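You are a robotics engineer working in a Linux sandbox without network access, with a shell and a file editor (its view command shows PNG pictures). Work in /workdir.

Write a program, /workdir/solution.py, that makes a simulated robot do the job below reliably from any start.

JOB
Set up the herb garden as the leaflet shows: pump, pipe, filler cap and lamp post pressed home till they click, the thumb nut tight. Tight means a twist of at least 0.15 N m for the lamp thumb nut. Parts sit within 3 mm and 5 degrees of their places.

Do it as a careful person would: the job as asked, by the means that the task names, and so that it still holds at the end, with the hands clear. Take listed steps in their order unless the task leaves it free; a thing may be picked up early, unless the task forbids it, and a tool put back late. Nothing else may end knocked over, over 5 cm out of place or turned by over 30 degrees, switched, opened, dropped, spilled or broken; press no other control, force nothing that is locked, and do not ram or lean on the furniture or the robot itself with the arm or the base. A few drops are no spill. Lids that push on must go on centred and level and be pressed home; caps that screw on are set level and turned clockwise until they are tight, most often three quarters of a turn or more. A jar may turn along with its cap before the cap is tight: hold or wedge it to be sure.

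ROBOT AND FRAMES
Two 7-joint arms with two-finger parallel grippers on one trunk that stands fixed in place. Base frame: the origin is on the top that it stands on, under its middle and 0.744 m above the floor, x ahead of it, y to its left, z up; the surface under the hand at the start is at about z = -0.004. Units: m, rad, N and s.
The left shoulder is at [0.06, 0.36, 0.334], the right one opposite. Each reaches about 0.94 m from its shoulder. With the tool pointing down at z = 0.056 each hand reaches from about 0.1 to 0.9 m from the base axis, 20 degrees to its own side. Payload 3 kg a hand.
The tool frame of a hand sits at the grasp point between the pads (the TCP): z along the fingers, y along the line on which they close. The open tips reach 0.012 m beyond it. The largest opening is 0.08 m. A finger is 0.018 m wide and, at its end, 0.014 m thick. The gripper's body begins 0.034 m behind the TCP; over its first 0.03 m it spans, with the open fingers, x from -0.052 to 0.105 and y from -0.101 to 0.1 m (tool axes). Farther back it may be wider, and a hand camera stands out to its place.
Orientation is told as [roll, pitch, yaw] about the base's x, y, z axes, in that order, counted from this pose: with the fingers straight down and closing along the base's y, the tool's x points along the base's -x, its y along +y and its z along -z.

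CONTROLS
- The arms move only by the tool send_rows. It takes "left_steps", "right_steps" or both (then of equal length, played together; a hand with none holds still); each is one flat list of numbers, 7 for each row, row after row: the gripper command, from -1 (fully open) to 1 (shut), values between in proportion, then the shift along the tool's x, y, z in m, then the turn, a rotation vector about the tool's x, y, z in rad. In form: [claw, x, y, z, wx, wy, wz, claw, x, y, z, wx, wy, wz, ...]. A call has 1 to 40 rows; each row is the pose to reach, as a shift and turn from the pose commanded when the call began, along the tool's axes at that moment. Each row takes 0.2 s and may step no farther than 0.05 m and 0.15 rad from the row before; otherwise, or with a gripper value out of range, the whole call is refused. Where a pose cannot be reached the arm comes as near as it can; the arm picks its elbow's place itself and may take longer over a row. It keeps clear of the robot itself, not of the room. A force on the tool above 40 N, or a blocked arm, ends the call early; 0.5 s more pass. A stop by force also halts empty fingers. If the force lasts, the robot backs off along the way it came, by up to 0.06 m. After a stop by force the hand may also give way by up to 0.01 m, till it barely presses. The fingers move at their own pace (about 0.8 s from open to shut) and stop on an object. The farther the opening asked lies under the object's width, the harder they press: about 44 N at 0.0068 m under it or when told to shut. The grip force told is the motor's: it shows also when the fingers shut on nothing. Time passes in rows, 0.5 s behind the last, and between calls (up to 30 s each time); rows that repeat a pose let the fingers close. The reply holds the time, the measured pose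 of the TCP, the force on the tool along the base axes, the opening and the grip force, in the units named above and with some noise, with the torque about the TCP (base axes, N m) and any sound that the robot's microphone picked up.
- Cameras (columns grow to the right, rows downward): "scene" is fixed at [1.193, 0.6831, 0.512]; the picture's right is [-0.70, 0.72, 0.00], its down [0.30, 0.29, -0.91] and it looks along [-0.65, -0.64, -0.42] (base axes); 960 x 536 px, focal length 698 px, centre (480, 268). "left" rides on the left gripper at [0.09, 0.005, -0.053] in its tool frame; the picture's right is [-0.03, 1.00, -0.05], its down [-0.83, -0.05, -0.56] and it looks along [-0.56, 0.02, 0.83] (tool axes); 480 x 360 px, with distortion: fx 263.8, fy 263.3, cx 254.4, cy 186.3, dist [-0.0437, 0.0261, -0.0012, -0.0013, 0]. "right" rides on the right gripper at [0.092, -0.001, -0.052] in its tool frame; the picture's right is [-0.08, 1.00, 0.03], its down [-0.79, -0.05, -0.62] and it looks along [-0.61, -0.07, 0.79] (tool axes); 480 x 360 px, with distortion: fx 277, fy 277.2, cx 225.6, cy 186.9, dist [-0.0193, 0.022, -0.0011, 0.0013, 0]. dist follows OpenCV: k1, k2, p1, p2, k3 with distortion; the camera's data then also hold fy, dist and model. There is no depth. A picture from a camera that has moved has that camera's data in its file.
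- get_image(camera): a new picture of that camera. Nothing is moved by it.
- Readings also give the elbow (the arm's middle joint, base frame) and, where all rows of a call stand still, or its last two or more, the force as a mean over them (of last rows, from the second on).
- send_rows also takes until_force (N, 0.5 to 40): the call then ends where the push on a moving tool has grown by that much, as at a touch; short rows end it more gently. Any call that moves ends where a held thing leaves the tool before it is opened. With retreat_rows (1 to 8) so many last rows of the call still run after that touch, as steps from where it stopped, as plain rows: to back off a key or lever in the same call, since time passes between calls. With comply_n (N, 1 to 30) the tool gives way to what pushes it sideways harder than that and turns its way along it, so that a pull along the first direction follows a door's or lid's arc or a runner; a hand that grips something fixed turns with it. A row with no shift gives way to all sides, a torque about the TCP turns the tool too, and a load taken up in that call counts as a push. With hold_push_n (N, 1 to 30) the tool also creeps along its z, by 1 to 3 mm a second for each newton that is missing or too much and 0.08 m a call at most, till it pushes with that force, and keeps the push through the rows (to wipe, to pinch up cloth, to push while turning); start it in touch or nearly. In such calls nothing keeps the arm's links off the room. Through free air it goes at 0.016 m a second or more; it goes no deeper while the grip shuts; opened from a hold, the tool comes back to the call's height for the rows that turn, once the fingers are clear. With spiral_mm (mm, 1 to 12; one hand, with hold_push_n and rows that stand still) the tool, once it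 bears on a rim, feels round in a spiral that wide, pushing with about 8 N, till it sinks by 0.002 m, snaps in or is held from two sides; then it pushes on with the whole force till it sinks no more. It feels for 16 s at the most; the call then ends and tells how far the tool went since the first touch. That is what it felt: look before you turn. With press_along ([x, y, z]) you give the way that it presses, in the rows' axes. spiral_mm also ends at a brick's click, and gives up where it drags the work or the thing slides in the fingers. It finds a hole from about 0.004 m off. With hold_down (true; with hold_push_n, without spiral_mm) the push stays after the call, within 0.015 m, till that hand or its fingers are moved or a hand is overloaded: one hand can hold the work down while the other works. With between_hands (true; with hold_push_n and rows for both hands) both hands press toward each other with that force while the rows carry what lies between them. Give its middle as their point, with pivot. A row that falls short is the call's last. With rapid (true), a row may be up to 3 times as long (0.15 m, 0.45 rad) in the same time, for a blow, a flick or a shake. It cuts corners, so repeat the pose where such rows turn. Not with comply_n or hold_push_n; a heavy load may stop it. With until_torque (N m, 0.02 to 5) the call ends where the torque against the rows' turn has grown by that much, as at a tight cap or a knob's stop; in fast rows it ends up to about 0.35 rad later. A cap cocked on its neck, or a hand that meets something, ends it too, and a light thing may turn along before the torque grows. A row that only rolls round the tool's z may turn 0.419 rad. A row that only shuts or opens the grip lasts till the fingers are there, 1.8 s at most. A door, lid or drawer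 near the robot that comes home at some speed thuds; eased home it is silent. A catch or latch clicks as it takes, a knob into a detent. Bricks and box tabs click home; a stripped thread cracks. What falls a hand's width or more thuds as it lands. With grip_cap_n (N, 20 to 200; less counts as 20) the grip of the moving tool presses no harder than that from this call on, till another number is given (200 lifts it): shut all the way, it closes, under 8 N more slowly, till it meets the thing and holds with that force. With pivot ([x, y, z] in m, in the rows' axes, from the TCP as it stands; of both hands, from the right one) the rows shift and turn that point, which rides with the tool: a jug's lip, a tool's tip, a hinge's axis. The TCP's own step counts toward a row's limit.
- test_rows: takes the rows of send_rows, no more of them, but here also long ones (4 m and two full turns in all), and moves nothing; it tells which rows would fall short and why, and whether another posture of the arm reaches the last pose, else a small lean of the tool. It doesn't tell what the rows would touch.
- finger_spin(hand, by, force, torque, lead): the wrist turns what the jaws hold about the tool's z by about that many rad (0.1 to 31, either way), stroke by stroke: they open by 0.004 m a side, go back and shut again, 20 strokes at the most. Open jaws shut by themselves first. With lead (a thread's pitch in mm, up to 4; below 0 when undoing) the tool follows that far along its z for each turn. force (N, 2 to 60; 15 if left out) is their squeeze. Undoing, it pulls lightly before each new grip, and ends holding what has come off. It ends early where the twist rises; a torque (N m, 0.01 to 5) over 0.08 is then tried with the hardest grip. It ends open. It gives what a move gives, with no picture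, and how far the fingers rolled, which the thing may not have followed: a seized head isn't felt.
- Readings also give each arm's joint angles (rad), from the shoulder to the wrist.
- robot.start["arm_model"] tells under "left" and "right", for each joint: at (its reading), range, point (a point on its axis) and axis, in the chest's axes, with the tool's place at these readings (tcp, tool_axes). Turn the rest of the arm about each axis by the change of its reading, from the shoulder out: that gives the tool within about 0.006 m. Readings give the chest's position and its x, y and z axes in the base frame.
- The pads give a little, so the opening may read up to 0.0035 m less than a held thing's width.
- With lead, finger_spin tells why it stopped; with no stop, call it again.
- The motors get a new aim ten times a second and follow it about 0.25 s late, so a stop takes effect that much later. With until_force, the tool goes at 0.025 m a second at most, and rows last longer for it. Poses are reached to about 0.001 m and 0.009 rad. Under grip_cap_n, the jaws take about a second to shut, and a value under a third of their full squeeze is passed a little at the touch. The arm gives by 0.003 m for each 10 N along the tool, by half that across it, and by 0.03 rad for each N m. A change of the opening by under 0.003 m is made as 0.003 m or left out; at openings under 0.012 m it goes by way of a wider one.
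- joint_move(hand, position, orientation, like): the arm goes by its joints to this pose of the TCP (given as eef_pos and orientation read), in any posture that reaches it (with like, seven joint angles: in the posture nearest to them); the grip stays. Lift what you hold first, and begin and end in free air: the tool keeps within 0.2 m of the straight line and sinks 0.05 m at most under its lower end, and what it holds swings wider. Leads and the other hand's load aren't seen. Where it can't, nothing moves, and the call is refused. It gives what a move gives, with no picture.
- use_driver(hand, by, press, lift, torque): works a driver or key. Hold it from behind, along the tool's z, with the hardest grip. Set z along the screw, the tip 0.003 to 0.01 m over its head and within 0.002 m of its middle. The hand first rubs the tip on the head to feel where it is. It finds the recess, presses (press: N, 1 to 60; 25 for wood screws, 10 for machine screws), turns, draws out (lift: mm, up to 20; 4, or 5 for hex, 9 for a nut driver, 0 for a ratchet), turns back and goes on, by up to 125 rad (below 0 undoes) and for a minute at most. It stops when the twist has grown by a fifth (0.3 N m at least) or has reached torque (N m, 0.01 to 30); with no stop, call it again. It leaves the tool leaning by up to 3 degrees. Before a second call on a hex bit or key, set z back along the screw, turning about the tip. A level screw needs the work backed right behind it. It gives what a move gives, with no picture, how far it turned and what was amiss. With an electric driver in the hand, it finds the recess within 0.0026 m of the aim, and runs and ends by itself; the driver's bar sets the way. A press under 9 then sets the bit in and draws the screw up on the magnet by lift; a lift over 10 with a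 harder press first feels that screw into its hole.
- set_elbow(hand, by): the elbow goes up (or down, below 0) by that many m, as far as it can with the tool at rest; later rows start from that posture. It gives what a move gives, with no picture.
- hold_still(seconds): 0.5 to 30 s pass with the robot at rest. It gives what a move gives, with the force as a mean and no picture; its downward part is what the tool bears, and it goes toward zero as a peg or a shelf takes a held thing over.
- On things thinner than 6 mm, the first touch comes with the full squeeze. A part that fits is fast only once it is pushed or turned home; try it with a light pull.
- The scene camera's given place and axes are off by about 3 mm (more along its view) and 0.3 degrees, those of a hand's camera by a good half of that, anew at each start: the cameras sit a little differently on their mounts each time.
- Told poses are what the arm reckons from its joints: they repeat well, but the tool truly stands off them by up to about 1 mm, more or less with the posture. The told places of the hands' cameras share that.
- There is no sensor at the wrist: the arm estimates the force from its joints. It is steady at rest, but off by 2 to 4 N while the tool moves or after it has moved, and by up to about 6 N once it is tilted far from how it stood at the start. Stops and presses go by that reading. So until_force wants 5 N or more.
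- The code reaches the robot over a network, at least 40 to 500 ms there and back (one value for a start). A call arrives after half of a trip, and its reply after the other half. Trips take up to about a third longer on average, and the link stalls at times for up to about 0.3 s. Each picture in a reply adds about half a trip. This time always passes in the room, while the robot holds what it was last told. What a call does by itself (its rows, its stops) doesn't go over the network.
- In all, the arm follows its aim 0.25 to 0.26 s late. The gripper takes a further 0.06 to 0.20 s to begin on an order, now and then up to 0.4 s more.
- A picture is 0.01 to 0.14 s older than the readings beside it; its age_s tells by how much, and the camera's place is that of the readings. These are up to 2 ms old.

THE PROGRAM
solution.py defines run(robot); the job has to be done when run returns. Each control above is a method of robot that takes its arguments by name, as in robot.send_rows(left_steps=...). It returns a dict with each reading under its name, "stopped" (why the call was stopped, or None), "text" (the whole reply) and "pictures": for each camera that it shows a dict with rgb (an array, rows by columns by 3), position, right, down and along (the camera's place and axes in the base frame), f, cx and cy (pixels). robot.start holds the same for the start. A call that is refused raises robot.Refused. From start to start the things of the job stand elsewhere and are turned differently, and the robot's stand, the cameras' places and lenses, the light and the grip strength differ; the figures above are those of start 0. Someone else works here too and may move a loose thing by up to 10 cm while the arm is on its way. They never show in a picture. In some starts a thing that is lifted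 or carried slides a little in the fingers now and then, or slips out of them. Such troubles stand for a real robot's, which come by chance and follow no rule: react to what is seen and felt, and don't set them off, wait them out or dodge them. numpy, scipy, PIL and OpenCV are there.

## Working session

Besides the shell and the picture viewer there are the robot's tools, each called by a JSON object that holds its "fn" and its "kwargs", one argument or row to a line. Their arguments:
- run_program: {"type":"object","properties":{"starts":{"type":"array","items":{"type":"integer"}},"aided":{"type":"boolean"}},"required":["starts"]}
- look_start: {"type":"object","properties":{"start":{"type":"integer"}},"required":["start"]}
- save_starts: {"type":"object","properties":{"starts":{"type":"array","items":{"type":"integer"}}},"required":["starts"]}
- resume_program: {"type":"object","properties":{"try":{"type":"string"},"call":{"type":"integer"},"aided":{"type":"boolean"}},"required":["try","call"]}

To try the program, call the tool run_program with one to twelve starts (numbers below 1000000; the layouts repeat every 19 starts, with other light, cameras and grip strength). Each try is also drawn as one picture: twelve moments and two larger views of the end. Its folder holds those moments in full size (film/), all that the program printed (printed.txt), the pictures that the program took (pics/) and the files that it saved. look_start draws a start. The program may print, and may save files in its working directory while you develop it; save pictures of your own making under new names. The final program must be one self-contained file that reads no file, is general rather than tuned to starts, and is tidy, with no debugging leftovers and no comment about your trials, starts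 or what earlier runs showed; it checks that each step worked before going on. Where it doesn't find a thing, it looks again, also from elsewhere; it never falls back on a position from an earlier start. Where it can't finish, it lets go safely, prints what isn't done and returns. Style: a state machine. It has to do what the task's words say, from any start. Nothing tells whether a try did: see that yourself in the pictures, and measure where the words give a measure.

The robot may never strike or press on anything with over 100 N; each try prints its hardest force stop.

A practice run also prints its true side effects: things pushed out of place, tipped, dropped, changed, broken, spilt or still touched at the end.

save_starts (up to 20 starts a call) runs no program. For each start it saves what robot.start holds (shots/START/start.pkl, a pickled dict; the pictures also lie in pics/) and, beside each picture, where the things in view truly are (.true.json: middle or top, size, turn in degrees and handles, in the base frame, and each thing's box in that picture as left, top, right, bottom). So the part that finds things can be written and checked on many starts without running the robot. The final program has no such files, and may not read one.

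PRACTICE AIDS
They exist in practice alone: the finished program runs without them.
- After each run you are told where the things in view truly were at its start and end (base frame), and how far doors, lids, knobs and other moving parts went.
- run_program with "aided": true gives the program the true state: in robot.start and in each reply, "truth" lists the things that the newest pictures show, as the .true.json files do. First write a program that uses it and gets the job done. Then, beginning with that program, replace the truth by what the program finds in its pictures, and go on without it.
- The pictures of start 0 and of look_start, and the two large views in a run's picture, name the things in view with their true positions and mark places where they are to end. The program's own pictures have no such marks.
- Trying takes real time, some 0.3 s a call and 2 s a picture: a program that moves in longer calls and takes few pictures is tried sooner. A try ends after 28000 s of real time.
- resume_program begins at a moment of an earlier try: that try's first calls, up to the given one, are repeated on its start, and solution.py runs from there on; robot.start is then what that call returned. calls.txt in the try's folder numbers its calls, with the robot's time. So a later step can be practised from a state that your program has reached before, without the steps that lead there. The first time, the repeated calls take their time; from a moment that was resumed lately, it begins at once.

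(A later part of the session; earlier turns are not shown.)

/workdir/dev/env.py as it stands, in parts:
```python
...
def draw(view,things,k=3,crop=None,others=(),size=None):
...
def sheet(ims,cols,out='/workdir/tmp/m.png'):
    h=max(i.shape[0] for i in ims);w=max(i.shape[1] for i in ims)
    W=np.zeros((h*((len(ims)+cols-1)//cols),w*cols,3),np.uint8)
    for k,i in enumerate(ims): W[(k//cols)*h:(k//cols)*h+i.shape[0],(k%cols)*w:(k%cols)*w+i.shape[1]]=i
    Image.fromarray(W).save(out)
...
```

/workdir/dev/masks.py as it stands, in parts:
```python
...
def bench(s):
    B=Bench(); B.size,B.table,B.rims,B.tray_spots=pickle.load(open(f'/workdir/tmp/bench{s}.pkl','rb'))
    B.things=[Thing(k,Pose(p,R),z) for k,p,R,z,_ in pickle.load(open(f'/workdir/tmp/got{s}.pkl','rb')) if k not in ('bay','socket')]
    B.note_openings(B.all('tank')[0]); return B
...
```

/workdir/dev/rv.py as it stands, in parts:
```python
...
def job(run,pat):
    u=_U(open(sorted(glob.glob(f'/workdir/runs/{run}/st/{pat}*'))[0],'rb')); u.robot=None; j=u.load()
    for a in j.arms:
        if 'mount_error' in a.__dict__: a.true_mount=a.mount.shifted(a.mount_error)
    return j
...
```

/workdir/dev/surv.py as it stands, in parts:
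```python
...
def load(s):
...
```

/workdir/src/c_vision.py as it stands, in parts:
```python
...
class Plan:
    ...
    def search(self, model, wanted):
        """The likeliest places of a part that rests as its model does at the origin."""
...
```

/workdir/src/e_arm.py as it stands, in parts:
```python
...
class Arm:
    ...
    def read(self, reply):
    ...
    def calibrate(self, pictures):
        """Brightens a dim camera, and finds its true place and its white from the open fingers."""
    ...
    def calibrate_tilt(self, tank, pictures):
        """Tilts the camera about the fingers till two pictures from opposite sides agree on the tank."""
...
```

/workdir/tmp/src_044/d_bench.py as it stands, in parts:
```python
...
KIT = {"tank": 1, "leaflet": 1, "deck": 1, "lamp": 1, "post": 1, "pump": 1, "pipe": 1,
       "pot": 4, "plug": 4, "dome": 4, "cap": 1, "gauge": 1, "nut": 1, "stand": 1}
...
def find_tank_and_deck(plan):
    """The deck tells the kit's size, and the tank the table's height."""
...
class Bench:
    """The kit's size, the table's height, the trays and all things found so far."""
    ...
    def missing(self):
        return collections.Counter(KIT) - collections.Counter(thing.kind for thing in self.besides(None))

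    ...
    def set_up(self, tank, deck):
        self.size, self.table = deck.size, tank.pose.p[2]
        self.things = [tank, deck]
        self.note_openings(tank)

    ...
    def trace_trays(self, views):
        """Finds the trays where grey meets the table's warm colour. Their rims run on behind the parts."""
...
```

```bash
cd /workdir; sed -n 330,700p src/g_job.py
```

```text
        _, turn = self.best_seating(arm, arm.load, arm.width, self.host, obstacles)
        views = []
        for lift in (0.10, 0.015):
            tool = self.seating_tool(turn).shifted(EZ * (step.depth * bench.size * MM + lift))
            if step.kind == "deck" and not views:
                tool = tool.shifted(self.seat(self.host).R @ (0, -0.15, 0.08))  # to see past the deck
            elif not views:  # a camera that is tipped up has to stand back
                tool = tool.shifted(tool.R[:, 0] * (1, 1, 0) * 0.18 * max(-tool.R[2, 0], 0))
            arm.travel(tool, obstacles)
            views.append(arm.look())
            self.measure_load(views)
            self.measure_host(views)
        self.seated = self.seating_tool(turn)
        return State.INSERT

    def insert(self):
        """Lowers the part into its seat. Where it bears too early, it is lifted and tried a little aside."""
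        arm, step = self.arm, self.step
        arm.move(self.seated.shifted(EZ * (step.depth * self.bench.size + 5) * MM))
        for count, aside in enumerate(PECKS):
            seated, height = self.seated.shifted(aside), self.shortfall() + 3 * MM
            if count:
                arm.rise(3 * MM)
                arm.move(seated.shifted(EZ * height))
            for force in (6, 8) if count else (6, 8, 11):
                self.lower(seated, force)
                # The more it has been tried, the likelier the part is in, and only hangs low in the fingers.
                if self.shortfall() < (step.catch + 0.24 * force + 0.15 * count) * MM:
                    return self.fasten()
        raise Trouble(f"the {step.kind} did not go into its seat")

    def press(self):
        """Presses the part home till it clicks."""
        arm, before = self.arm, self.arm.snaps
        for push, force in ((arm.press, 22), (arm.press, 30), (arm.press, 37), (arm.bear_down, 30)):
            if arm.snaps == before:
                push(force)
        if arm.snaps == before and self.shortfall() > 1 * MM:
            raise Trouble(f"the {self.step.kind} did not click")
        return State.CHECK

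    def tighten(self):
        """Runs the nut down till it is tight on the lamp. Where it binds too early, it is backed off."""
        arm, turned = self.arm, 0
        for _ in range(14):
            torque = NUT_TORQUES[turned > 2 * NUT_TRAVEL]
            to_go = 2 * math.pi * self.shortfall() / MM / THREAD_PITCH
            angle, tight = arm.screw(np.clip(to_go + 5, 5, 25), torque)
            turned += angle
            if tight and (turned > NUT_TRAVEL or self.shortfall() < 2 * MM):
                return State.CHECK
            if tight:
                turned += arm.screw(-math.pi, torque)[0]
            elif self.shortfall() < -1 * MM:
                arm.rise(-self.shortfall())  # keeps the fingertips off the lamp
        raise Trouble("the nut did not come tight on the lamp")

    def check(self):
        """Lets go and sees that the part sits in its place, if need be from other sides."""
        arm, part, bench, seat = self.arm, self.part, self.bench, self.seat(self.host)
        load, drift = arm.load, (arm.pose.p - self.seated.p) * (1, 1, 0)
        arm.let_go(RELEASE[part.kind])
        if arm.clicks < 0 and load and self.visits[State.PRESS] < 3:
            arm.shut(FIRM)
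            arm.load = load
            return State.PRESS
        self.leave(seat)
        lean = 0.02 * (part.kind in ("post", "lamp"))
        part.fitted, aside = True, -math.copysign(0.9, arm.polar(arm.aim)[5])
        for turn, reach in ((0, 3 * MM), (aside, 4 * MM), (aside, 8 * MM)):
            if turn:
                arm.let_go(WIDE_OPEN)
                arm.travel(arm.aim.turned(rot(EZ * turn), seat.p).shifted(EZ * 0.05), bench.obstacles())
            spread = [reach / 3, reach / 3, .0003, lean, lean, .02, 0]
            seen = fit(part.at(seat.shifted(drift)), [arm.look()], spread, reach, bench.besides(part),
                       coloured=not lean)
            if believed(part.kind, seen.score):
                part.pose = seen.pose if lean else seat
                bench.note_openings(part)
                self.tick_off()
                return State.CHOOSE
        part.fitted, part.doubted = False, True
        raise Trouble(f"the {part.kind} does not sit in its place")

    def inspect(self):
        """Measures from above how the lamp stands against the tank, now that the nut is tight."""
        arm, bench, lamp = self.arm, self.bench, self.host
        arm.travel(self.lookout(lamp.middle), bench.obstacles())
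        views = [arm.look()]
        tank = self.locate(bench.tank, views, [.003, .003, 0, 0, 0, .02, 0])
        guesses = [lamp.at(Pose(lamp.pose.p, rot(EZ * yaw) @ tank.pose.R))
                   for yaw in np.linspace(-0.1, 0.04, 8)]
        seen = best_fit(guesses, views, [.002, .002, .001, 0, 0, .02, 0], 3 * MM, bench.besides(lamp))
        if not believed(lamp.kind, seen.score):
            raise Trouble("the lamp is not to be seen on its post")
        bench.move(bench.tank, tank.pose)
        lamp.pose = seen.pose
        error = abs(self.lamp_error())
        print(f"The lamp stands {math.degrees(error):.1f} degrees off the tank's line")
        self.straight = error < LAMP_TOLERANCE
        return State.ALIGN if error > LAMP_ASKEW and self.alignments < 2 else State.FINISH

    def align(self):
        """Turns the lamp back by its arm, and returns to the nut to try it again."""
        arm, lamp, obstacles = self.arm, self.host, self.bench.obstacles()
        self.alignments += 1
        grip = next(end_grips(lamp, [0], "top"))
        tool = min((lamp.pose @ grip.pose @ Pose(R=rot(EZ * spin)) for spin in (0, math.pi)),
                   key=lambda tool: arm.strain(tool, obstacles))
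        arm.set_opening(grip.width + 20 * MM)
        arm.travel(tool.back(0.04), obstacles)
        arm.feel(tool)
        self.take(arm, lamp, grip)
        arm.load = None  # it stays on its post whatever happens
        arm.move(tool.turned(rot(EZ * (LAMP_LEAD - self.lamp_error())), lamp.pose.p))
        arm.let_go(20 * MM)
        arm.rise(0.05)
        arm.travel(self.seated.back(0.03), obstacles)
        arm.feel(self.seated)
        self.bench.things.remove(self.part)
        self.todo.append(self.done.pop()[0])
        return State.TIGHTEN

    def recover(self):
        """Draws the hands back, keeping what they hold, for a new look at the bench."""
        for arm in sorted(self.arms, key=lambda arm: bool(arm.load)):
            arm.relax()
            if not arm.load:
                arm.let_go()
            if norm(arm.pose.p - arm.home.p) > 0.02:
                arm.draw_back()
        return State.SURVEY

    def give_up(self):
        """Draws the hands back and puts down what they still hold."""
        self.recover()
        for arm in self.arms:
            if arm.load:
                self.use(arm)
                self.set_aside()
        return State.FINISH

    def finish(self):
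        """Tells what is left undone and clears the hands."""
        if self.todo:
            print("Not done:", ", ".join(step.kind for step in self.todo))
        else:
            print("The herb garden is set up" if self.straight else "Not done: setting the lamp straight")
        for arm in self.arms:
            self.park(arm)
        return State.END

    # Planning

    def choices(self, part, host, former=None, pitches=PITCHES, without=None):
        """The ways to pick a part up, the best first. With no host, it is only to be set aside."""
        obstacles = self.bench.obstacles(part, without)
        nearby = obstacles[np.abs(obstacles - part.middle)[:, :2].max(1) < 0.28]
        onward, found = {}, []
        for grip in grips_of(part, pitches):
            tool = part.pose @ grip.pose
            too_low = lowest_of_hand(tool) < self.bench.table + TRAY_RIM
            if too_low or former and tool.angle_to(former.tool) > 0.6:
                continue
            crowd, opening = min((crowding(tool, grip.width + extra, nearby, True) + cost, grip.width + extra)
                                 for extra, cost in ((14 * MM, 0), (7 * MM, 1.5)))
            if crowd == math.inf:
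                continue
            crowd += sum(12 * ramp(norm(tool.p - failed.p) / 0.03 + tool.angle_to(failed), 1, 0)
                         for failed in self.failures)
            for arm in [former.arm] if former else self.arms:
                cost, use = 0 if grip.style == "right" else 15, State.SET_ASIDE
                if host and grip.style == "pass":
                    cost, use = 0, State.HAND_OVER
                elif host and grip.style == "fit" and not (part.kind == "nut" and grip.cost):
                    key = arm, round(grip.pose.R[2, 0], 2), round(grip.pose.yaw, 2) * (part.kind in SYMMETRY)
                    if key not in onward:
                        load = part.at(grip.pose.inv())
                        onward[key], _ = self.best_seating(arm, load, grip.width, host, obstacles)
                    if onward[key] < 35:
                        cost, use = onward[key], State.CARRY
                cost += grip.cost + crowd + arm.strain(tool, obstacles)
                if cost < math.inf:
                    found.append(Choice(cost, arm, grip, tool, opening, use))
        return sorted(found, key=lambda choice: choice.cost)

    def difficulty(self, part, host, **limits):
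        return min((choice.cost for choice in self.choices(part, host, **limits)), default=HOPELESS)

    def blocker(self, part, host):
        """The loose neighbour that is best taken out of the way of a part."""
        kinds = [step.kind for step in STEPS]
        nearest = cKDTree(part.skin()[:, :2])
        gaps = {thing: nearest.query(thing.skin()[:, :2])[0].min()
                for thing in self.bench.besides(part)
                if thing.kind in kinds and not thing.fitted and thing not in self.cleared}
        costs = {thing: self.difficulty(thing, None)
                 for thing in sorted(gaps, key=gaps.get)[:4] if gaps[thing] < 0.11}
        costs = {thing: cost + self.difficulty(part, host, without=thing) + 100 * gaps[thing]
                 for thing, cost in costs.items() if cost < HOPELESS}
        if not costs:
            raise Trouble(f"there is no way to take the {part.kind}")
        return min(costs, key=costs.get)

    def reachable(self, choices):
        for choice in choices:
            self.use(choice.arm)
            if choice.arm.reaches(choice.tool.back(0.06), choice.tool, choice.tool.shifted(EZ * 0.12)):
                return choice
        raise Trouble(f"the {self.part.kind} is out of reach")

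    def lookout(self, point):
        """A pose near the chosen grip from which the camera looks straight down on a point."""
        arm, obstacles, costs = self.arm, self.bench.obstacles(), {}
        for yaw, height in itertools.product(np.arange(12) * math.pi / 6, (0.21, 0.27, 0.4)):
            axes = downward(yaw, 0.35)
            tool = Pose(point + EZ * height - axes @ arm.mount.p, axes)
            if room(tool, WIDE_OPEN, obstacles).min() > CLEAR:
                costs[tool] = arm.strain(tool, obstacles) + 50 * height + tool.angle_to(self.choice.tool)
        for tool in sorted(costs, key=costs.get):
            if costs[tool] < math.inf and arm.reaches(tool):
                return tool
        return self.choice.tool.back(0.06)

    def aside_tool(self):
        """Where to put the load down: on a tray, with room to take it again, else where it was."""
        arm, part, bench = self.arm, self.part, self.bench
        obstacles, options = bench.obstacles(), []
        nearest, rest = cKDTree(obstacles[:, :2]), part.pose.R
        if self.choice.grip.style == "right":
            rest = rot(unit(np.cross(rest[:, 2], EZ)) * RIGHTING[part.kind]) @ rest
        for (x, y), yaw in itertools.product(bench.free_spots(nearest), np.arange(24) * math.pi / 12):
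            there = resting(part, rest, x, y, bench.table + TRAY_FLOOR, yaw)
            if nearest.query(there.skin()[:, :2])[0].min() > 4 * MM:
                tool, way = there.pose @ arm.load.pose.inv(), norm(there.middle - part.middle)
                cost = arm.strain(tool, obstacles) + 3 * way + 30 * ramp(way, 0.16, 0.08) * (not self.host)
                if cost < math.inf:
                    cost += 6 * ramp(nearest.query((x, y))[0], 0.07, 0.02)
                    cost += crowding(tool, arm.width + RELEASE[part.kind] + 4 * MM, obstacles)
                    options.append((cost, tool, there))
        best, best_tool = math.inf, part.pose @ arm.load.pose.inv()
        for cost, tool, there in sorted(options, key=lambda option: option[0])[:40]:
            if best <= cost + 4:
                break
            cost += self.difficulty(there, self.host, pitches=[0]) if self.host else 0
            if cost < best:
                best, best_tool = cost, tool
        return best_tool

    def best_seating(self, arm, load, width, host, obstacles):
        """The cost of seating a load, and the part's best turn against its seat."""
        seat, tank = self.seat(host), self.bench.tank
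        options = []
        for turn in seated_poses(load.kind, Pose()):
            tool = seat @ turn @ load.pose.inv()
            cost = arm.strain(tool, obstacles)
            if cost < math.inf:
                cost += crowding(tool, width + RELEASE[load.kind] - 1 * MM, obstacles)
            if load.kind in ("pump", "pipe"):
                cost += 1 + tool.R[:, 0] @ tank.pose.R[:, 1]  # the tank's wall hides the seat
            options.append((cost, turn))
        return min(options, key=lambda option: option[0])

    def seating_tool(self, turn):
        return self.seat(self.host) @ turn @ self.arm.load.pose.inv()

    # Measuring

    def plan(self):
        return Plan([arm.view(picture) for arm in self.arms for picture in self.pictures[arm]], *WORK_AREA)

    def look_both_ways(self, arm, point, obstacles):
        self.use(arm)
        for yaw in (0, math.pi):
            arm.travel(Pose((*point[:2], 0.31), downward(yaw)), obstacles)
            self.pictures[arm].append(arm.picture())

    def calibrate(self):
        """Finds how the cameras truly sit, and with that the kit's size and the table's height."""
        for arm in self.arms:
            arm.calibrate(self.pictures[arm])
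        tank, _ = find_tank_and_deck(self.plan())
        for arm in reversed(self.arms):
            self.look_both_ways(arm, tank.pose.p, tank.skin())
            arm.calibrate_tilt(tank, self.pictures[arm][-2:])
        self.bench.set_up(*find_tank_and_deck(self.plan()))

    def review(self, view, wanted):
        """Brings the bench up to date with a view. Tells whether the wanted thing is where it was."""
        before = wanted.middle
        self.bench.doubt([view])
        if any(thing.doubted and norm(thing.middle - before) < 0.2 for thing in self.bench.things):
            self.bench.search(Plan([view], before[:2] - 0.24, before[:2] + 0.24), self.lost())
        if wanted.doubted:
            raise Trouble(f"the {wanted.kind} is gone")
        return norm(wanted.middle - before) < 5 * MM

    def take(self, arm, part, grip):
        """Closes the fingers, which centre and square the part, and notes it as the arm's load."""
        if part.kind == "plug":
            arm.shut(GENTLE, grip.width - SPONGE_PINCH)
        else:
            arm.shut(SQUEEZE[part.kind])
            if arm.width > grip.width:
                arm.shut(SQUEEZE[part.kind])
            if not -3.5 * MM < arm.width - grip.width < 1.4 * MM:
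                raise Trouble(f"the fingers did not close on the {part.kind}")
        arm.clicks = -(part.kind in CLICKING)
        held = arm.pose.inv() @ part.pose
        fingers = held @ grip.pose
        arm.load = part.at(held.turned(between(fingers.R[:, 1], EY), fingers.p).shifted(-fingers.p * EY))

    def measure_load(self, views):
        """Sees how the part lies in the fingers, where it may have slid."""
        arm, view = self.arm, views[-1]
        load = view.blockers.pop()
        spin = 0.05 if load.kind == "pump" else 0.001
        seen = fit(load, [view], [.0001, .0002, .0003, 0, 0, spin, 0], 1.5 * MM, holder=view.tool)
        if load.kind == "post" and len(views) == 1:  # its foot shows a swing while it is clear of the socket
            swung = [load.at(load.pose.turned(rot(view.tool.R[:, 1] * angle), view.tool.p))
                     for angle in np.linspace(-0.15, 0.15, 13)]
            seen = best_fit(swung, [view], [.0005, .0002, .002, .005, .02, .003, 0], 4 * MM, holder=view.tool)
        swings = [0] if load.kind == "nut" else [0, .05]  # the knurl is too vague to tell a swing
        slides = [fit(load, [view], [across, .0002, .005, 0, swing, spin, 0], 8 * MM, holder=view.tool)
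                  for swing in swings for across in (.0001, .002)]
        for slid in slides:
            if slid.score > seen.score + 0.12 + min(2 * slid.pose.angle_to(load.pose), 0.08):
                seen = slid
        view.blockers.append(seen)
        if max(thing.score for thing in (seen, *slides)) < 0.18:
            raise Trouble(f"the {seen.kind} is not in the fingers as it was")
        arm.load = seen.at(view.tool.inv() @ seen.pose)

    def measure_host(self, views):
        """Finds the garden as a whole, and then the very thing that takes the part."""
        bench, host, tank = self.bench, self.host, self.bench.tank
        lean = 0.01 * (host.kind in ("post", "lamp"))
        for piece in [] if lean or host.kind == "socket" else [*bench.all("deck", True), tank]:
            height = 0 if bench.all("pot", True) else 0.0005  # the pots hide the holes that tell it
            seen = self.locate(piece, views, [.003, .003, height, 0, 0, .02, 0])
            if believed(piece.kind, seen.score):
                bench.move(tank, seen.pose @ piece.pose.inv() @ tank.pose)
                break
        if host.kind == "socket":  # its inner and outer edges are easily taken for each other
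            guesses = [host.at(host.pose @ Pose(aside)) for aside in (np.zeros(3), *circle(4) * 4 * MM)]
            seen = best_fit(guesses, views, [.003, .003, 0, 0, 0, .01, 0], 3 * MM, bench.besides(host))
        else:
            seen = self.locate(host, views, [.001, .001, 0, lean, lean, .01, 0])
        if not believed(host.kind, seen.score):
            raise Trouble(f"the {host.kind} is not where it was")
        bench.move(host, seen.pose)

    def locate(self, thing, views, spread):
        others = self.bench.besides(thing)
        near, far = (fit(thing, views, spread, reach, others) for reach in (2 * MM, 5 * MM))
        return far if far.score > near.score + 0.02 else near


def run(robot):
    Job(robot).run()
```

```bash
cd /workdir; cat dev/rv.py; cat tmp/v7.py; cat dev/expo.py; cat dev/sum.sh; cat dev/ed.py
```

```text
# helpers: load job state + views of a run
import sys,glob,json,os,time; sys.path.insert(0,'/workdir')
src=''.join(open(f).read() for f in sorted(glob.glob('/workdir/src/*.py')))+open('/workdir/dev/hooks.py').read()
exec(compile(src,'sol','exec'),globals())
exec(open('/workdir/dev/env.py').read().split("np.set_printoptions",1)[1].split('\n',1)[1],globals())
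from PIL import Image
np.set_printoptions(precision=2,suppress=True,linewidth=160)
def job(run,pat):
    u=_U(open(sorted(glob.glob(f'/workdir/runs/{run}/st/{pat}*'))[0],'rb')); u.robot=None; j=u.load()
    for a in j.arms:
        if 'mount_error' in a.__dict__: a.true_mount=a.mount.shifted(a.mount_error)
    return j
def pics(run):
    calls=[l.split() for l in open(f'/workdir/runs/{run}/log.txt') if ' look ' in l]
    fs=[f for f in sorted(glob.glob(f'/workdir/runs/{run}/pics/*.png'),key=lambda f:int(os.path.basename(f).split('_')[0])) if 'scene' not in f][-len(calls):]
    return {int(c[0]):(c[2],f) for c,f in zip(calls,fs)}
def view(run,n,j,width=None):
    side,f=pics(run)[n]; arm=j.arms[side=='right']; arm.load=None
    if width: arm.width=width*MM
    return arm.view(loadpic(f))
def ov(run,name,size=(600,450)): return cv2.resize(np.array(Image.open(sorted(glob.glob(f'/workdir/runs/{run}/ov/{name}*'))[-1])),size,interpolation=cv2.INTER_AREA)
def pic(run,n,size=(480,360)):
    P=pics(run); return cv2.resize(np.array(Image.open(P[min(k for k in P if k>=n)][1]).convert('RGB')),size)
def film(run,k=-1,box=None): return np.array(Image.open(sorted(glob.glob(f'/workdir/runs/{run}/film/*.png'))[k]).convert('RGB').crop(box))
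def truth(run,upto=10**9):
    T=[t for n,t in map(json.loads,open(f'/workdir/runs/{run}/truth.jsonl')) if n<=upto]; return T
def fk(side,q):
    import pickle
    m=pickle.load(open('/workdir/shots/0/start.pkl','rb'))['arm_model'][side]; T=Pose((0,0,.334)); out=[]
    for a,p,ax,x in zip(m['at'],m['point'],m['axis'],q):
        out.append((T.out(p),T.R@ax)); T=T@Pose().turned(rot(np.array(ax)*(x-a)),np.array(p))
    return out,T.out(m['tcp'])
exec(open('/workdir/dev/rv.py').read())
def real(r,j):
    T=json.loads(open(f'/workdir/runs/{r}/truth.jsonl').readlines()[6])[1]; T0=[t for l in open(f'/workdir/runs/{r}/truth.jsonl').readlines()[:10] for t in json.loads(l)[1] if 'dome' in t['name']]
    cs={tuple(t['centre']) for t in T0}
    return [Thing('dome',Pose(np.array(c)-EZ*.0184*j.bench.size),j.bench.size) for c in cs]
if __name__=='__main__':
  r='047_start123'; j=job(r,'*seek'); V=j.plan().views; print([a.white for a in j.arms])
  K=[t for t in j.bench.things if t.kind!='dome']
  for d in real(r,j):
    d=j.bench.settle(d,V,K); hs=[]
    for v in V:
        sp=d.out(d.shape.spots[0][1]); sp=sp[v.sees(sp,d,K)]
        if len(sp): hs.append(np.median(cv2.cvtColor(sample(v.rgb,v.project(sp)[None]).astype(np.float32)/255/v.white,cv2.COLOR_RGB2HSV)[0],0))
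    print(d.middle,'%.2f edge %.2f'%(d.score,evidence(d,V,K,False)),'sat',np.array(hs)[:,1],'val',np.array(hs)[:,2])
  sheet([V[7].rgb,V[8].rgb,V[9].rgb],3)
# collects per camera: brightness references and the parts' values -> tmp/expo.pkl
exec(open('/workdir/dev/rv.py').read())
import pickle
out={}
for d in sorted(glob.glob('/workdir/runs/03[0-9]_*')+glob.glob('/workdir/runs/04*')):
    r=os.path.basename(d); s=int(r.split('start')[1].split('_')[0])
    try: j=job(r,'00??_choose_pump'); j.pictures[j.arms[0]]
    except Exception as e: continue
    for a in j.arms:
        a.width=.08; a.load=None
        V=[a.view(p) for p in j.pictures[a][:7]]; val=lambda v:(v.rgb/255/(v.white/v.white.mean())).astype(np.float32)
        allv=np.array([val(v).max(-1)[::4,::4] for v in V[:5]]); allm=np.array([val(v).min(-1)[::4,::4] for v in V[:5]])
        f=V[0].blockers[0]; sp=f.out(np.vstack([p for _,p in f.shape.spots]))
        row={'finger':np.median([sample(val(v),V[0].project(sp)[None]).mean() for v in V[:5]]),'med':np.median(allv),'mean':allv.mean(),'p90':np.percentile(allv,90),'m95':np.percentile(allm,95),'m98':np.percentile(allm,98)}
        vals=collections.defaultdict(list)
        for t in j.bench.things:
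            if t.fallen or not t.shape.spots: continue
            for v in V:
                sp=t.out(np.vstack([p for _,p in t.shape.spots])); sp=sp[v.sees(sp,t,j.bench.besides(t))]
                if len(sp): vals[t.kind]+=list(sample(val(v),v.project(sp)[None])[0].max(-1))
        row.update({k:np.median(x) for k,x in vals.items() if len(x)>15}); out[s,a.side]=row,r
pickle.dump(out,open('/workdir/tmp/expo.pkl','wb')); print(len(out))
#!/bin/bash
# dev/sum.sh 025 : one block per try
for d in /workdir/runs/$1_start*; do f=$d/log.txt; echo "== $(basename $d) $(grep -E '^[A-Z]' $f | tail -1) | spirals $(grep -c spiral_mm $f) aside $(grep -c ^SET_ASIDE $f) elbow $(grep -c set_elbow $f) snaps $(grep -c 'heard: snap' $f)"; awk '/^[A-Z]/{st=$1" "$2" "$4} /^!!/{print "   ",st,$0} /heard: [^s]/{print "   ",st,$0} /missing \{[^}]/{print "   ",st,$0}' $f | cut -c1-200 | head -${2:-8}; done
import glob
def rep(name,a,b,n=1):
    f=glob.glob(f'/workdir/src/{name}*.py')[0] if '/' not in name else name; s=open(f).read()
    assert s.count(a)>=1 and (n!=1 or s.count(a)==1),(f,s.count(a),a[:80])
    open(f,'w').write(s.replace(a,b))
def between(name,a,b,new):
    f=glob.glob(f'/workdir/src/{name}*.py')[0] if '/' not in name else name; s=open(f).read()
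    i=s.index(a); j=s.index(b,i+1) if b else len(s)
    open(f,'w').write(s[:i]+new+s[j:])
```

```bash
cd /workdir; cat dev/hooks.py; cat dev/env.py; ls runs/047_start123/st | head -20; ls runs/047_start127/st | head -30; ls runs/047_start127/ov | head -30
```

```text
# ======================= development hooks (not in the final file) =======================
import sys as _sys, types as _types, pickle as _pickle, os as _os, time as _time, json as _json, traceback as _tb
_G=globals(); Thing.fallen=False; Arm.gain=1.0; Shape.hollow=False; Shape.underside=None
class _P(_pickle.Pickler):
    def persistent_id(s,o):
        if isinstance(o,_Robot): return ('robot',)
        if isinstance(o,Shape):
            for k,v in SHAPES.items():
                if v is o: return ('shape',k)
        if isinstance(o,Step): return ('step',o.kind)
        if isinstance(o,State): return ('state',o.value)
        if isinstance(o,type) and _G.get(o.__name__) is o: return ('cls',o.__name__)
class _U(_pickle.Unpickler):
    def persistent_load(s,i):
        return {'robot':lambda:s.robot,'shape':lambda:SHAPES[i[1]],'step':lambda:[t for t in STEPS if t.kind==i[1]][0],'state':lambda:State(i[1]),'cls':lambda:_G[i[1]]}[i[0]]()
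_L=[None,0]
def _log(*a):
    if _L[0]: print(*a,file=_L[0],flush=True)
def _f(v,k=1,d=1): return '('+','.join(f'{x*k:.{d}f}' for x in v)+')'
class _Robot:
    def __init__(s,r): s._r=r; s.start=r.start; s.Refused=r.Refused; s.n=0; s.clock=r.start.get('clock',0); s.truth=None
    def __getattr__(s,name):
        fn=getattr(s._r,name)
        def call(**kw):
            s.n+=1; r=fn(**kw); s.clock=r.get('clock',s.clock); s.truth=r.get('truth',s.truth)
            if name=='get_image':
                _log(f'  {s.n} look',kw['camera'])
                if 'truth' in r: print(_json.dumps([s.n,r['truth']],default=str),file=open('truth.jsonl','a'))
                return r
            side=kw.get('hand') or ('left' if 'left_steps' in kw else 'right')
            opt={k:v for k,v in kw.items() if not k.endswith('steps') and k not in('rapid','press_along','hand','position','orientation','like')}
            extra=[l for l in r['text'].split('\n') if not l.startswith(('clock','left_','right_','chest','left joints','right joints','truth','stops so far'))]
            if name=='test_rows':
                if 'every row' not in r['text']: _log(f'  {s.n} test',r['text'][:160])
                return r
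            _log(f"  {s.n} t{s.clock:.0f} {side[0].upper()}{'' if name=='send_rows' else name} n{len(kw.get(side+'_steps',[]))//7} {opt or ''} p{_f(r[side+'_eef_pos'],1e3)} F{_f(r[side+'_contact_force'],1,0)} w{r[side+'_gripper_width']*1e3:.1f} g{r[side+'_grip_force']:.2g}",*(['>>']+extra if extra else []))
            return r
        return call
def _overlay(thing,views,others,name):
    ims=[]
    for v in views[-2:]:
        im=cv2.resize(v.rgb,None,fx=2,fy=2,interpolation=cv2.INTER_CUBIC)
        for q in v.edges_of(thing,others)[1]: cv2.circle(im,tuple(np.round(((q+.5)*2-.5)*4).astype(int).tolist()),4,(255,0,255),-1,cv2.LINE_AA,2)
        cv2.putText(im,f'{name} {thing.score:.2f}',(5,25),0,.8,(0,255,0),2); ims.append(im)
    cv2.imwrite(f'ov/{name}.jpg',ims[-1][...,::-1])
def _hook(robot):
    fit0=fit
    def fit_(thing,views,spread,reach=6*MM,others=(),holder=None,**kw):
        r=fit0(thing,views,spread,reach,others,holder,**kw)
        st=[f.name for f in _tb.extract_stack()]
        if not ({'search','find_tank_and_deck','calibrate','doubt','likeliest_rest','best_fit'}&set(st) and 'calibrate_tilt' not in st) and not (st[-2]=='measure_load' and reach>7*MM and r.score<_L[1]+.12):
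            if reach<7*MM: _L[1]=r.score
            fr=holder or Pose(thing.pose.p if thing.fitted else thing.middle); ch=r.pose@thing.pose.inv()
            _log(f'    fit {st[-2].replace("<genexpr>","host")} {thing.kind} s{r.score:.2f} d{_f((ch.out(fr.p)-fr.p)@fr.R,1e3)} a{_f(rotvec(ch.R)@fr.R,57.3)} -> p{_f(r.pose.p,1e3)} tilt{r.pose.tilt*57.3:.1f}')
            _overlay(r,views,others,f'{robot.n:04d}_{thing.kind}'+('b' if reach>7*MM else ''))
        return r
    _G['fit']=fit_
    best0=best_fit
    def best_(guesses,views,spread,reach=6*MM,others=(),**kw):
        r=best0(guesses,views,spread,reach,others,**kw)
        _log(f'    fit best {r.kind} s{r.score:.2f} d{_f(r.pose.p-np.mean([g.pose.p for g in guesses],0),1e3)} -> p{_f(r.pose.p,1e3)} tilt{r.pose.tilt*57.3:.1f}'); _overlay(r,views,others,f'{robot.n:04d}_{r.kind}')
        return r
    _G['best_fit']=best_
def run(robot):
    robot=_Robot(robot); _L[0]=open('log.txt','w'); _os.makedirs('ov',exist_ok=True); _os.makedirs('st',exist_ok=True); _hook(robot)
    cfg=_json.load(open('/workdir/dev/cfg.json'))
    if robot.clock>0:
        u=_U(open(cfg['resume'],'rb')); u.robot=robot; job=u.load(); robot.n=int(_os.path.basename(cfg['resume'])[:4])
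        for a in job.arms: a.__dict__.setdefault('easy_joints',[0.1,-0.1,0.05,2.2,0,1.0,0.2]); a.__dict__.setdefault('snaps',0); a.__dict__.setdefault('clicks',0); a.read({**robot.start,'heard':None})
        job.__dict__.setdefault('failures',[]); job.__dict__.setdefault('straight',False); job.__dict__.setdefault('alignments',0); job.__dict__.setdefault('cleared',[])
    else: job=Job(robot)
    t0=_time.time()
    import builtins as _b
    _G['print']=lambda *a,**k: None if not k and str(a[0]).endswith(('is in place','has clicked home')) else _b.print(*a,**k)
    if cfg.get('drop'):
        rng=np.random.default_rng(int(abs(robot.start['left_eef_pos'][0])*1e6)+int(robot.start['pictures']['left']['rgb'].sum())%1000 if 'left' in robot.start.get('pictures',{}) else 1); plan={}; take0,send0=Job.take,Arm.send
        def take_(job,arm,part,grip):
            take0(job,arm,part,grip); plan.clear()
            if job.state is not State.ALIGN and rng.random()<cfg['drop'].get(part.kind,cfg['drop']['*']): plan.update(arm=arm,skip=int(rng.random()<.6 and job.state is State.GRASP))
        def send_(arm,poses,**o):
            if arm.load and plan.get('arm') is arm and o.get('rapid'):
                plan['skip']-=1
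                if plan['skip']<0:
                    plan.clear(); k=int(rng.integers(1,max(4,int(len(poses)*cfg.get('early',1))))); poses=(list(poses)+[poses[-1]]*3)[:k+3]; rows=arm.rows(poses); v=rows[arm.side+'_steps']
                    for i in range(k,k+3): v[7*i]=max(-1,1-2*(arm.width+.016)/.08)
                    _log(f'!! DROP {arm.load.kind} at {_f(poses[k+1].p,1e3,0)}'); arm.read(robot.send_rows(**rows,rapid=True)); arm.aim,arm.aim_trust=arm.pose,0
                    kind,arm.load=arm.load.kind,None; raise Trouble(f'the {kind} has slipped out')
            return send0(arm,poses,**o)
        Job.take,Arm.send=take_,send_
    for s in State:
        if hasattr(job,s.value):
            def wrap_(s=s,fn=getattr(Job,s.value)):
                def go(job):
                    kind=job.step.kind if job.todo else '-'
                    if s.value==cfg.get('giveup'): return State.GIVE_UP
                    if s is State.CHOOSE and kind==cfg.get('stop'): return State.END
                    if s is State.RECOVER and cfg.get('halt'):
                        cfg['halt']-=1
                        if not cfg['halt']: return State.END
                    _P(open(f'st/{robot.n:04d}_{s.value}_{kind}.pkl','wb')).dump(job)
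                    _log(f'{s.value.upper()} {kind} call {robot.n} t{robot.clock:.0f} wall{_time.time()-t0:.0f}')
                    if s is State.GRASP:
                        c=job.choice; tool=job.part.pose@c.grip.pose; _log(f'    choice {c.arm.side} cost{c.cost:.1f} {c.use.value} w{c.grip.width*1e3:.1f} open{c.opening*1e3:.0f} gc{c.grip.cost:.1f} tool{_f(tool.p,1e3)} polar{_f(c.arm.polar(tool),1,2)}')
                    if s is State.INSERT: _log(f'    seated{_f(job.seated.p,1e3)} polar{_f(job.arm.polar(job.seated),1,2)} seat{_f(job.seat(job.host).p,1e3)}')
                    try: nxt=fn(job)
                    except (Trouble,robot.Refused) as e: _log('!! TROUBLE',e); raise
                    if s is State.SURVEY: _log(f'    size {job.bench.size:.3f} table {job.bench.table*1e3:.1f} missing {dict(job.bench.missing())}',*[_f(a.true_mount.p-a.mount.p,1e3)+_f(rotvec(a.mount.R.T@a.true_mount.R),57.3,2) for a in job.arms])
                    if s is State.SEEK: _log(f'    missing {dict(job.lost())} fallen',*[f'{t.kind}{_f(t.middle,1e3,0)}tilt{t.pose.tilt*57.3:.0f} s{t.score:.2f}' for t in job.bench.things if t.fallen and not t.fitted and not t.doubted])
                    return nxt
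                return go
            setattr(Job,s.value,wrap_())
    job.run()
    _P(open(f'st/{robot.n:04d}_end.pkl','wb')).dump(job)
import glob,pickle,sys,json,time
from PIL import Image
for _f in sorted(glob.glob('/workdir/src/*.py')):
    exec(compile(open(_f).read(),_f,'exec'),globals())
np.set_printoptions(precision=4,suppress=True,linewidth=160)
def draw(view,things,k=3,crop=None,others=(),size=None):
    im=cv2.resize(view.rgb,None,fx=k,fy=k,interpolation=cv2.INTER_CUBIC); allp=[]
    for t in things:
        l,p,n=view.edges_of(t,[o for o in others if o is not t]); allp.append(p)
        for q in p: cv2.circle(im,tuple(np.round(((q+.5)*k-.5)*4).astype(int).tolist()),4,(255,0,255),-1,cv2.LINE_AA,2)
    if size:
        p=np.vstack(allp); c=((p.min(0)+p.max(0))/2*k) if len(p) else np.array([240,180])*k
        if crop is not None: c=view.project(np.array(crop))*k
        im=cv2.getRectSubPix(im,size,(float(int(c[0]))+.5,float(int(c[1]))+.5))
    return im
def sheet(ims,cols,out='/workdir/tmp/m.png'):
    h=max(i.shape[0] for i in ims);w=max(i.shape[1] for i in ims)
    W=np.zeros((h*((len(ims)+cols-1)//cols),w*cols,3),np.uint8)
    for k,i in enumerate(ims): W[(k//cols)*h:(k//cols)*h+i.shape[0],(k%cols)*w:(k%cols)*w+i.shape[1]]=i
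    Image.fromarray(W).save(out)
def loadpic(f):
    d=json.load(open(f[:-4]+'.json')); d['rgb']=np.array(Image.open(f).convert('RGB')); return d
def ray(v,uv):
    K=np.array([[v.focal[0],0,v.centre[0]],[0,v.focal[1],v.centre[1]],[0,0,1]])
    n=cv2.undistortPoints(np.array(uv,float).reshape(-1,1,2),K,v.dist).ravel()
    return unit(v.pose.R@np.r_[n,1])
def tri(obs):
    A=0;b=0
    for v,uv in obs:
        r=ray(v,uv); M=np.eye(3)-np.outer(r,r); A=A+M; b=b+M@v.pose.p
    return np.linalg.solve(A,b)
0000_survey_pump.pkl
0031_seek_pump.pkl
0049_approach_pump.pkl
0049_choose_pump.pkl
0056_grasp_pump.pkl
0060_carry_pump.pkl
0064_insert_pump.pkl
0067_press_pump.pkl
0068_check_pump.pkl
0071_approach_pipe.pkl
0071_choose_pipe.pkl
0078_grasp_pipe.pkl
0082_hand_over_pipe.pkl
0094_carry_pipe.pkl
0098_insert_pipe.pkl
0101_press_pipe.pkl
0103_check_pipe.pkl
0106_approach_deck.pkl
0106_choose_deck.pkl
0113_grasp_deck.pkl
0000_survey_pump.pkl
0031_approach_pump.pkl
0031_choose_pump.pkl
0038_grasp_pump.pkl
0043_hand_over_pump.pkl
0055_carry_pump.pkl
0059_insert_pump.pkl
0063_press_pump.pkl
0068_recover_pump.pkl
0072_survey_pump.pkl
0094_carry_pump.pkl
0098_insert_pump.pkl
0101_press_pump.pkl
0106_recover_pump.pkl
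0110_survey_pump.pkl
0132_set_aside_pump.pkl
0136_approach_pump.pkl
0136_choose_pump.pkl
0143_grasp_pump.pkl
0147_carry_pump.pkl
0151_insert_pump.pkl
0154_press_pump.pkl
0155_check_pump.pkl
0158_approach_pipe.pkl
0158_choose_pipe.pkl
0166_grasp_pipe.pkl
0170_set_aside_pipe.pkl
0174_approach_pipe.pkl
0174_choose_pipe.pkl
0181_grasp_pipe.pkl
0022_deck.jpg
0022_tank.jpg
0026_tank.jpg
0031_deck.jpg
0031_tank.jpg
0035_pump.jpg
0038_pump.jpg
0047_pump.jpg
0049_pump.jpg
0057_bay.jpg
0057_pump.jpg
0057_pumpb.jpg
0057_tank.jpg
0059_bay.jpg
0059_pump.jpg
0059_tank.jpg
0096_bay.jpg
0096_pump.jpg
0096_pumpb.jpg
0096_tank.jpg
0098_bay.jpg
0098_pump.jpg
0098_pumpb.jpg
0098_tank.jpg
0140_pump.jpg
0143_pump.jpg
0149_bay.jpg
0149_pump.jpg
0149_pumpb.jpg
0149_tank.jpg
```

```bash
cd /workdir; cat > dev/resurvey.py <<'E'
# redo the first survey offline from the stored pictures; optional picture change
exec(open('/workdir/dev/rv.py').read())
def resurvey(r,change=None):
    j=job(r,'003?_[sc][eh]*_pump'); old=j.bench; j.bench=Bench()
    P={a:[dict(p) for p in j.pictures[a][:7]] for a in j.arms}
    for a in j.arms:
        a.width=.08; a.load=None; a.true_mount=a.mount; a.white=np.ones(3,np.float32); a.gain=1.0
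        if change:
            for p in P[a]: p['rgb']=change(a.side,p['rgb'])
        a.calibrate(P[a][:5]); j.pictures[a]=P[a][:5]
    tank,_=find_tank_and_deck(j.plan())
    for a in j.arms: j.pictures[a]=P[a]; a.calibrate_tilt(tank,P[a][-2:])
    j.bench.set_up(*find_tank_and_deck(j.plan()))
    plan=j.plan(); j.bench.search(plan,j.bench.missing()); j.bench.trace_trays(plan.views)
    return j,old
def report(j):
    sc=collections.defaultdict(list)
    for t in j.bench.things:
        if t.kind in KIT: sc[t.kind].append(t.score)
    print('  gain',['%.2f'%a.gain for a in j.arms],'size %.3f'%j.bench.size,'missing',dict(j.bench.missing()),' '.join(f'{k}{min(v):.2f}' for k,v in sc.items()),flush=True)
if __name__=='__main__':
    for r in sys.argv[1:]:
        t=time.time(); j,old=resurvey(r); print(r,'%.0fs'%(time.time()-t)); report(j)
        V=j.plan().views; sheet([draw(v,j.bench.things,1) for v in (V[0],V[3],V[5],V[7],V[8],V[10])],3)
E
dev/py dev/resurvey.py 047_start123
```

```text
047_start123 37s
  gain ['1.08', '1.56'] size 0.974 missing {} tank0.84 deck0.85 leaflet0.89 cap0.86 stand0.85 dome0.73 plug0.61 post0.78 lamp0.78 nut0.76 pot0.72 pump0.72 gauge0.68 pipe0.60
```

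{"fn": "save_starts", "kwargs": {
  "starts": [320,321,322,323,324,325,326,327,328,329,330,331,332,333,334,335,336,337,338,339]
}}

```text
shots/320: start.pkl, pics/000_scene.true.json, pics/000_right.true.json, pics/000_left.true.json
shots/321: start.pkl, pics/000_scene.true.json, pics/000_right.true.json, pics/000_left.true.json
shots/322: start.pkl, pics/000_scene.true.json, pics/000_right.true.json, pics/000_left.true.json
shots/323: start.pkl, pics/000_scene.true.json, pics/000_right.true.json, pics/000_left.true.json
shots/324: start.pkl, pics/000_scene.true.json, pics/000_right.true.json, pics/000_left.true.json
shots/325: start.pkl, pics/000_scene.true.json, pics/000_right.true.json, pics/000_left.true.json
shots/326: start.pkl, pics/000_scene.true.json, pics/000_right.true.json, pics/000_left.true.json
shots/327: start.pkl, pics/000_scene.true.json, pics/000_right.true.json, pics/000_left.true.json
shots/328: start.pkl, pics/000_scene.true.json, pics/000_right.true.json, pics/000_left.true.json
shots/329: start.pkl, pics/000_scene.true.json, pics/000_right.true.json, pics/000_left.true.json
shots/330: start.pkl, pics/000_scene.true.json, pics/000_right.true.json, pics/000_left.true.json
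shots/331: start.pkl, pics/000_scene.true.json, pics/000_right.true.json, pics/000_left.true.json
shots/332: start.pkl, pics/000_scene.true.json, pics/000_right.true.json, pics/000_left.true.json
shots/333: start.pkl, pics/000_scene.true.json, pics/000_right.true.json, pics/000_left.true.json
shots/334: start.pkl, pics/000_scene.true.json, pics/000_right.true.json, pics/000_left.true.json
shots/335: start.pkl, pics/000_scene.true.json, pics/000_right.true.json, pics/000_left.true.json
shots/336: start.pkl, pics/000_scene.true.json, pics/000_right.true.json, pics/000_left.true.json
shots/337: start.pkl, pics/000_scene.true.json, pics/000_right.true.json, pics/000_left.true.json
shots/338: start.pkl, pics/000_scene.true.json, pics/000_right.true.json, pics/000_left.true.json
shots/339: start.pkl, pics/000_scene.true.json, pics/000_right.true.json, pics/000_left.true.json
```

View /workdir/tmp/m.png

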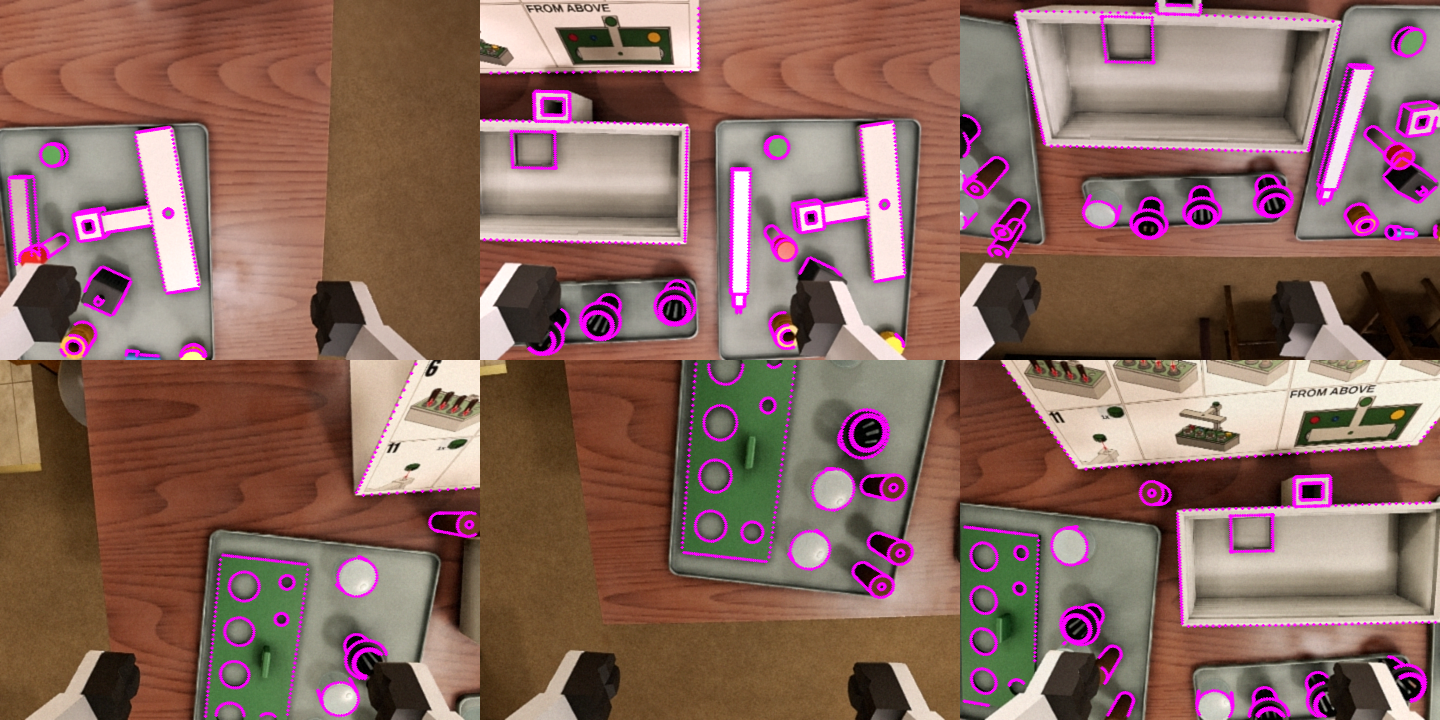

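```bash
cd /workdir; cat > dev/cams.py <<'E'
import glob,pickle,numpy as np,cv2,os,sys
rows=[]
for d in glob.glob('/workdir/shots/*'):
    s=int(os.path.basename(d)); S=pickle.load(open(d+'/start.pkl','rb'))
    for side in ('left','right'):
        im=np.asarray(S['pictures'][side]['rgb']).astype(np.float32); g=im.mean(-1)
        hp=g-cv2.GaussianBlur(g,(0,0),1.2); noise=np.median(np.abs(hp))*1.48
        gr=np.hypot(cv2.Scharr(g,-1,1,0),cv2.Scharr(g,-1,0,1))/32; g2=cv2.GaussianBlur(g,(0,0),2); gr2=np.hypot(cv2.Scharr(g2,-1,1,0),cv2.Scharr(g2,-1,0,1))/32
        sharp=np.percentile(gr,99.7)/np.percentile(gr2,99.7)
        top=im[g>np.percentile(g,97)].mean(0)
        rows.append((s,side,np.percentile(g,98),np.median(g),(im.min(-1)>250).mean(),noise,sharp,top[0]/top[2],im[...,0].mean()/im[...,2].mean(),np.percentile(g,2)))
names='p98 med burnt noise sharp topRB meanRB p2'.split()
A=np.array([r[2:] for r in rows]); print(len(rows))
for k,n in enumerate(names):
    o=np.argsort(A[:,k]); f=lambda i:f'{rows[i][0]}{rows[i][1][0]}:{A[i,k]:.2f}'
    print(n,'med %.2f'%np.median(A[:,k]),'| low',*map(f,o[:5]),'| high',*map(f,o[::-1][:5]))
E
dev/py dev/cams.py
```

```text
120
p98 med 236.33 | low 307r:174.67 18r:193.00 0r:199.00 309l:203.33 14l:205.00 | high 325l:255.00 329l:255.00 310l:255.00 308l:255.00 8r:255.00
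med med 101.67 | low 309l:76.67 19r:81.00 333r:81.33 14l:83.67 307l:84.67 | high 325l:146.33 310l:133.33 308l:129.00 313l:127.33 4l:124.33
burnt med 0.00 | low 17r:0.00 321l:0.00 321r:0.00 8l:0.00 330l:0.00 | high 8r:0.09 310l:0.07 308l:0.07 325l:0.07 5r:0.06
noise med 2.06 | low 332r:1.22 9l:1.30 316r:1.36 333r:1.38 14r:1.40 | high 303l:3.35 339r:3.27 302l:3.16 2r:3.12 323r:3.10
sharp med 2.22 | low 333r:1.67 316r:1.71 332l:1.75 339l:1.75 332r:1.77 | high 17l:2.82 17r:2.74 14l:2.71 303l:2.71 8r:2.71
topRB med nan | low 306l:0.89 15l:0.95 311r:0.96 14r:0.96 7r:0.96 | high 308l:nan 8r:nan 310l:nan 4r:1.19 16r:1.16
meanRB med 1.49 | low 7r:1.16 311r:1.17 306l:1.20 337l:1.20 314l:1.25 | high 5l:1.94 336r:1.91 308r:1.85 309l:1.82 333r:1.80
p2 med 12.50 | low 318r:7.67 17r:8.00 19r:8.00 307r:8.00 10l:8.00 | high 322r:28.67 5l:22.67 333r:22.00 336l:20.00 310l:19.00/workdir/dev/cams.py:10: RuntimeWarning: Mean of empty slice.
  top=im[g>np.percentile(g,97)].mean(0)
numpy/_core/_methods.py:136: RuntimeWarning: invalid value encountered in divide
  ret = um.true_divide(
```

{"fn": "save_starts", "kwargs": {
  "starts": [340,341,342,343,344,345,346,347,348,349,350,351,352,353,354,355,356,357,358,359]
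}}

```text
shots/340: start.pkl, pics/000_scene.true.json, pics/000_right.true.json, pics/000_left.true.json
shots/341: start.pkl, pics/000_scene.true.json, pics/000_right.true.json, pics/000_left.true.json
shots/342: start.pkl, pics/000_scene.true.json, pics/000_right.true.json, pics/000_left.true.json
shots/343: start.pkl, pics/000_scene.true.json, pics/000_right.true.json, pics/000_left.true.json
shots/344: start.pkl, pics/000_scene.true.json, pics/000_right.true.json, pics/000_left.true.json
shots/345: start.pkl, pics/000_scene.true.json, pics/000_right.true.json, pics/000_left.true.json
shots/346: start.pkl, pics/000_scene.true.json, pics/000_right.true.json, pics/000_left.true.json
shots/347: start.pkl, pics/000_scene.true.json, pics/000_right.true.json, pics/000_left.true.json
shots/348: start.pkl, pics/000_scene.true.json, pics/000_right.true.json, pics/000_left.true.json
shots/349: start.pkl, pics/000_scene.true.json, pics/000_right.true.json, pics/000_left.true.json
shots/350: start.pkl, pics/000_scene.true.json, pics/000_right.true.json, pics/000_left.true.json
shots/351: start.pkl, pics/000_scene.true.json, pics/000_right.true.json, pics/000_left.true.json
shots/352: start.pkl, pics/000_scene.true.json, pics/000_right.true.json, pics/000_left.true.json
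shots/353: start.pkl, pics/000_scene.true.json, pics/000_right.true.json, pics/000_left.true.json
shots/354: start.pkl, pics/000_scene.true.json, pics/000_right.true.json, pics/000_left.true.json
shots/355: start.pkl, pics/000_scene.true.json, pics/000_right.true.json, pics/000_left.true.json
shots/356: start.pkl, pics/000_scene.true.json, pics/000_right.true.json, pics/000_left.true.json
shots/357: start.pkl, pics/000_scene.true.json, pics/000_right.true.json, pics/000_left.true.json
shots/358: start.pkl, pics/000_scene.true.json, pics/000_right.true.json, pics/000_left.true.json
shots/359: start.pkl, pics/000_scene.true.json, pics/000_right.true.json, pics/000_left.true.json
```

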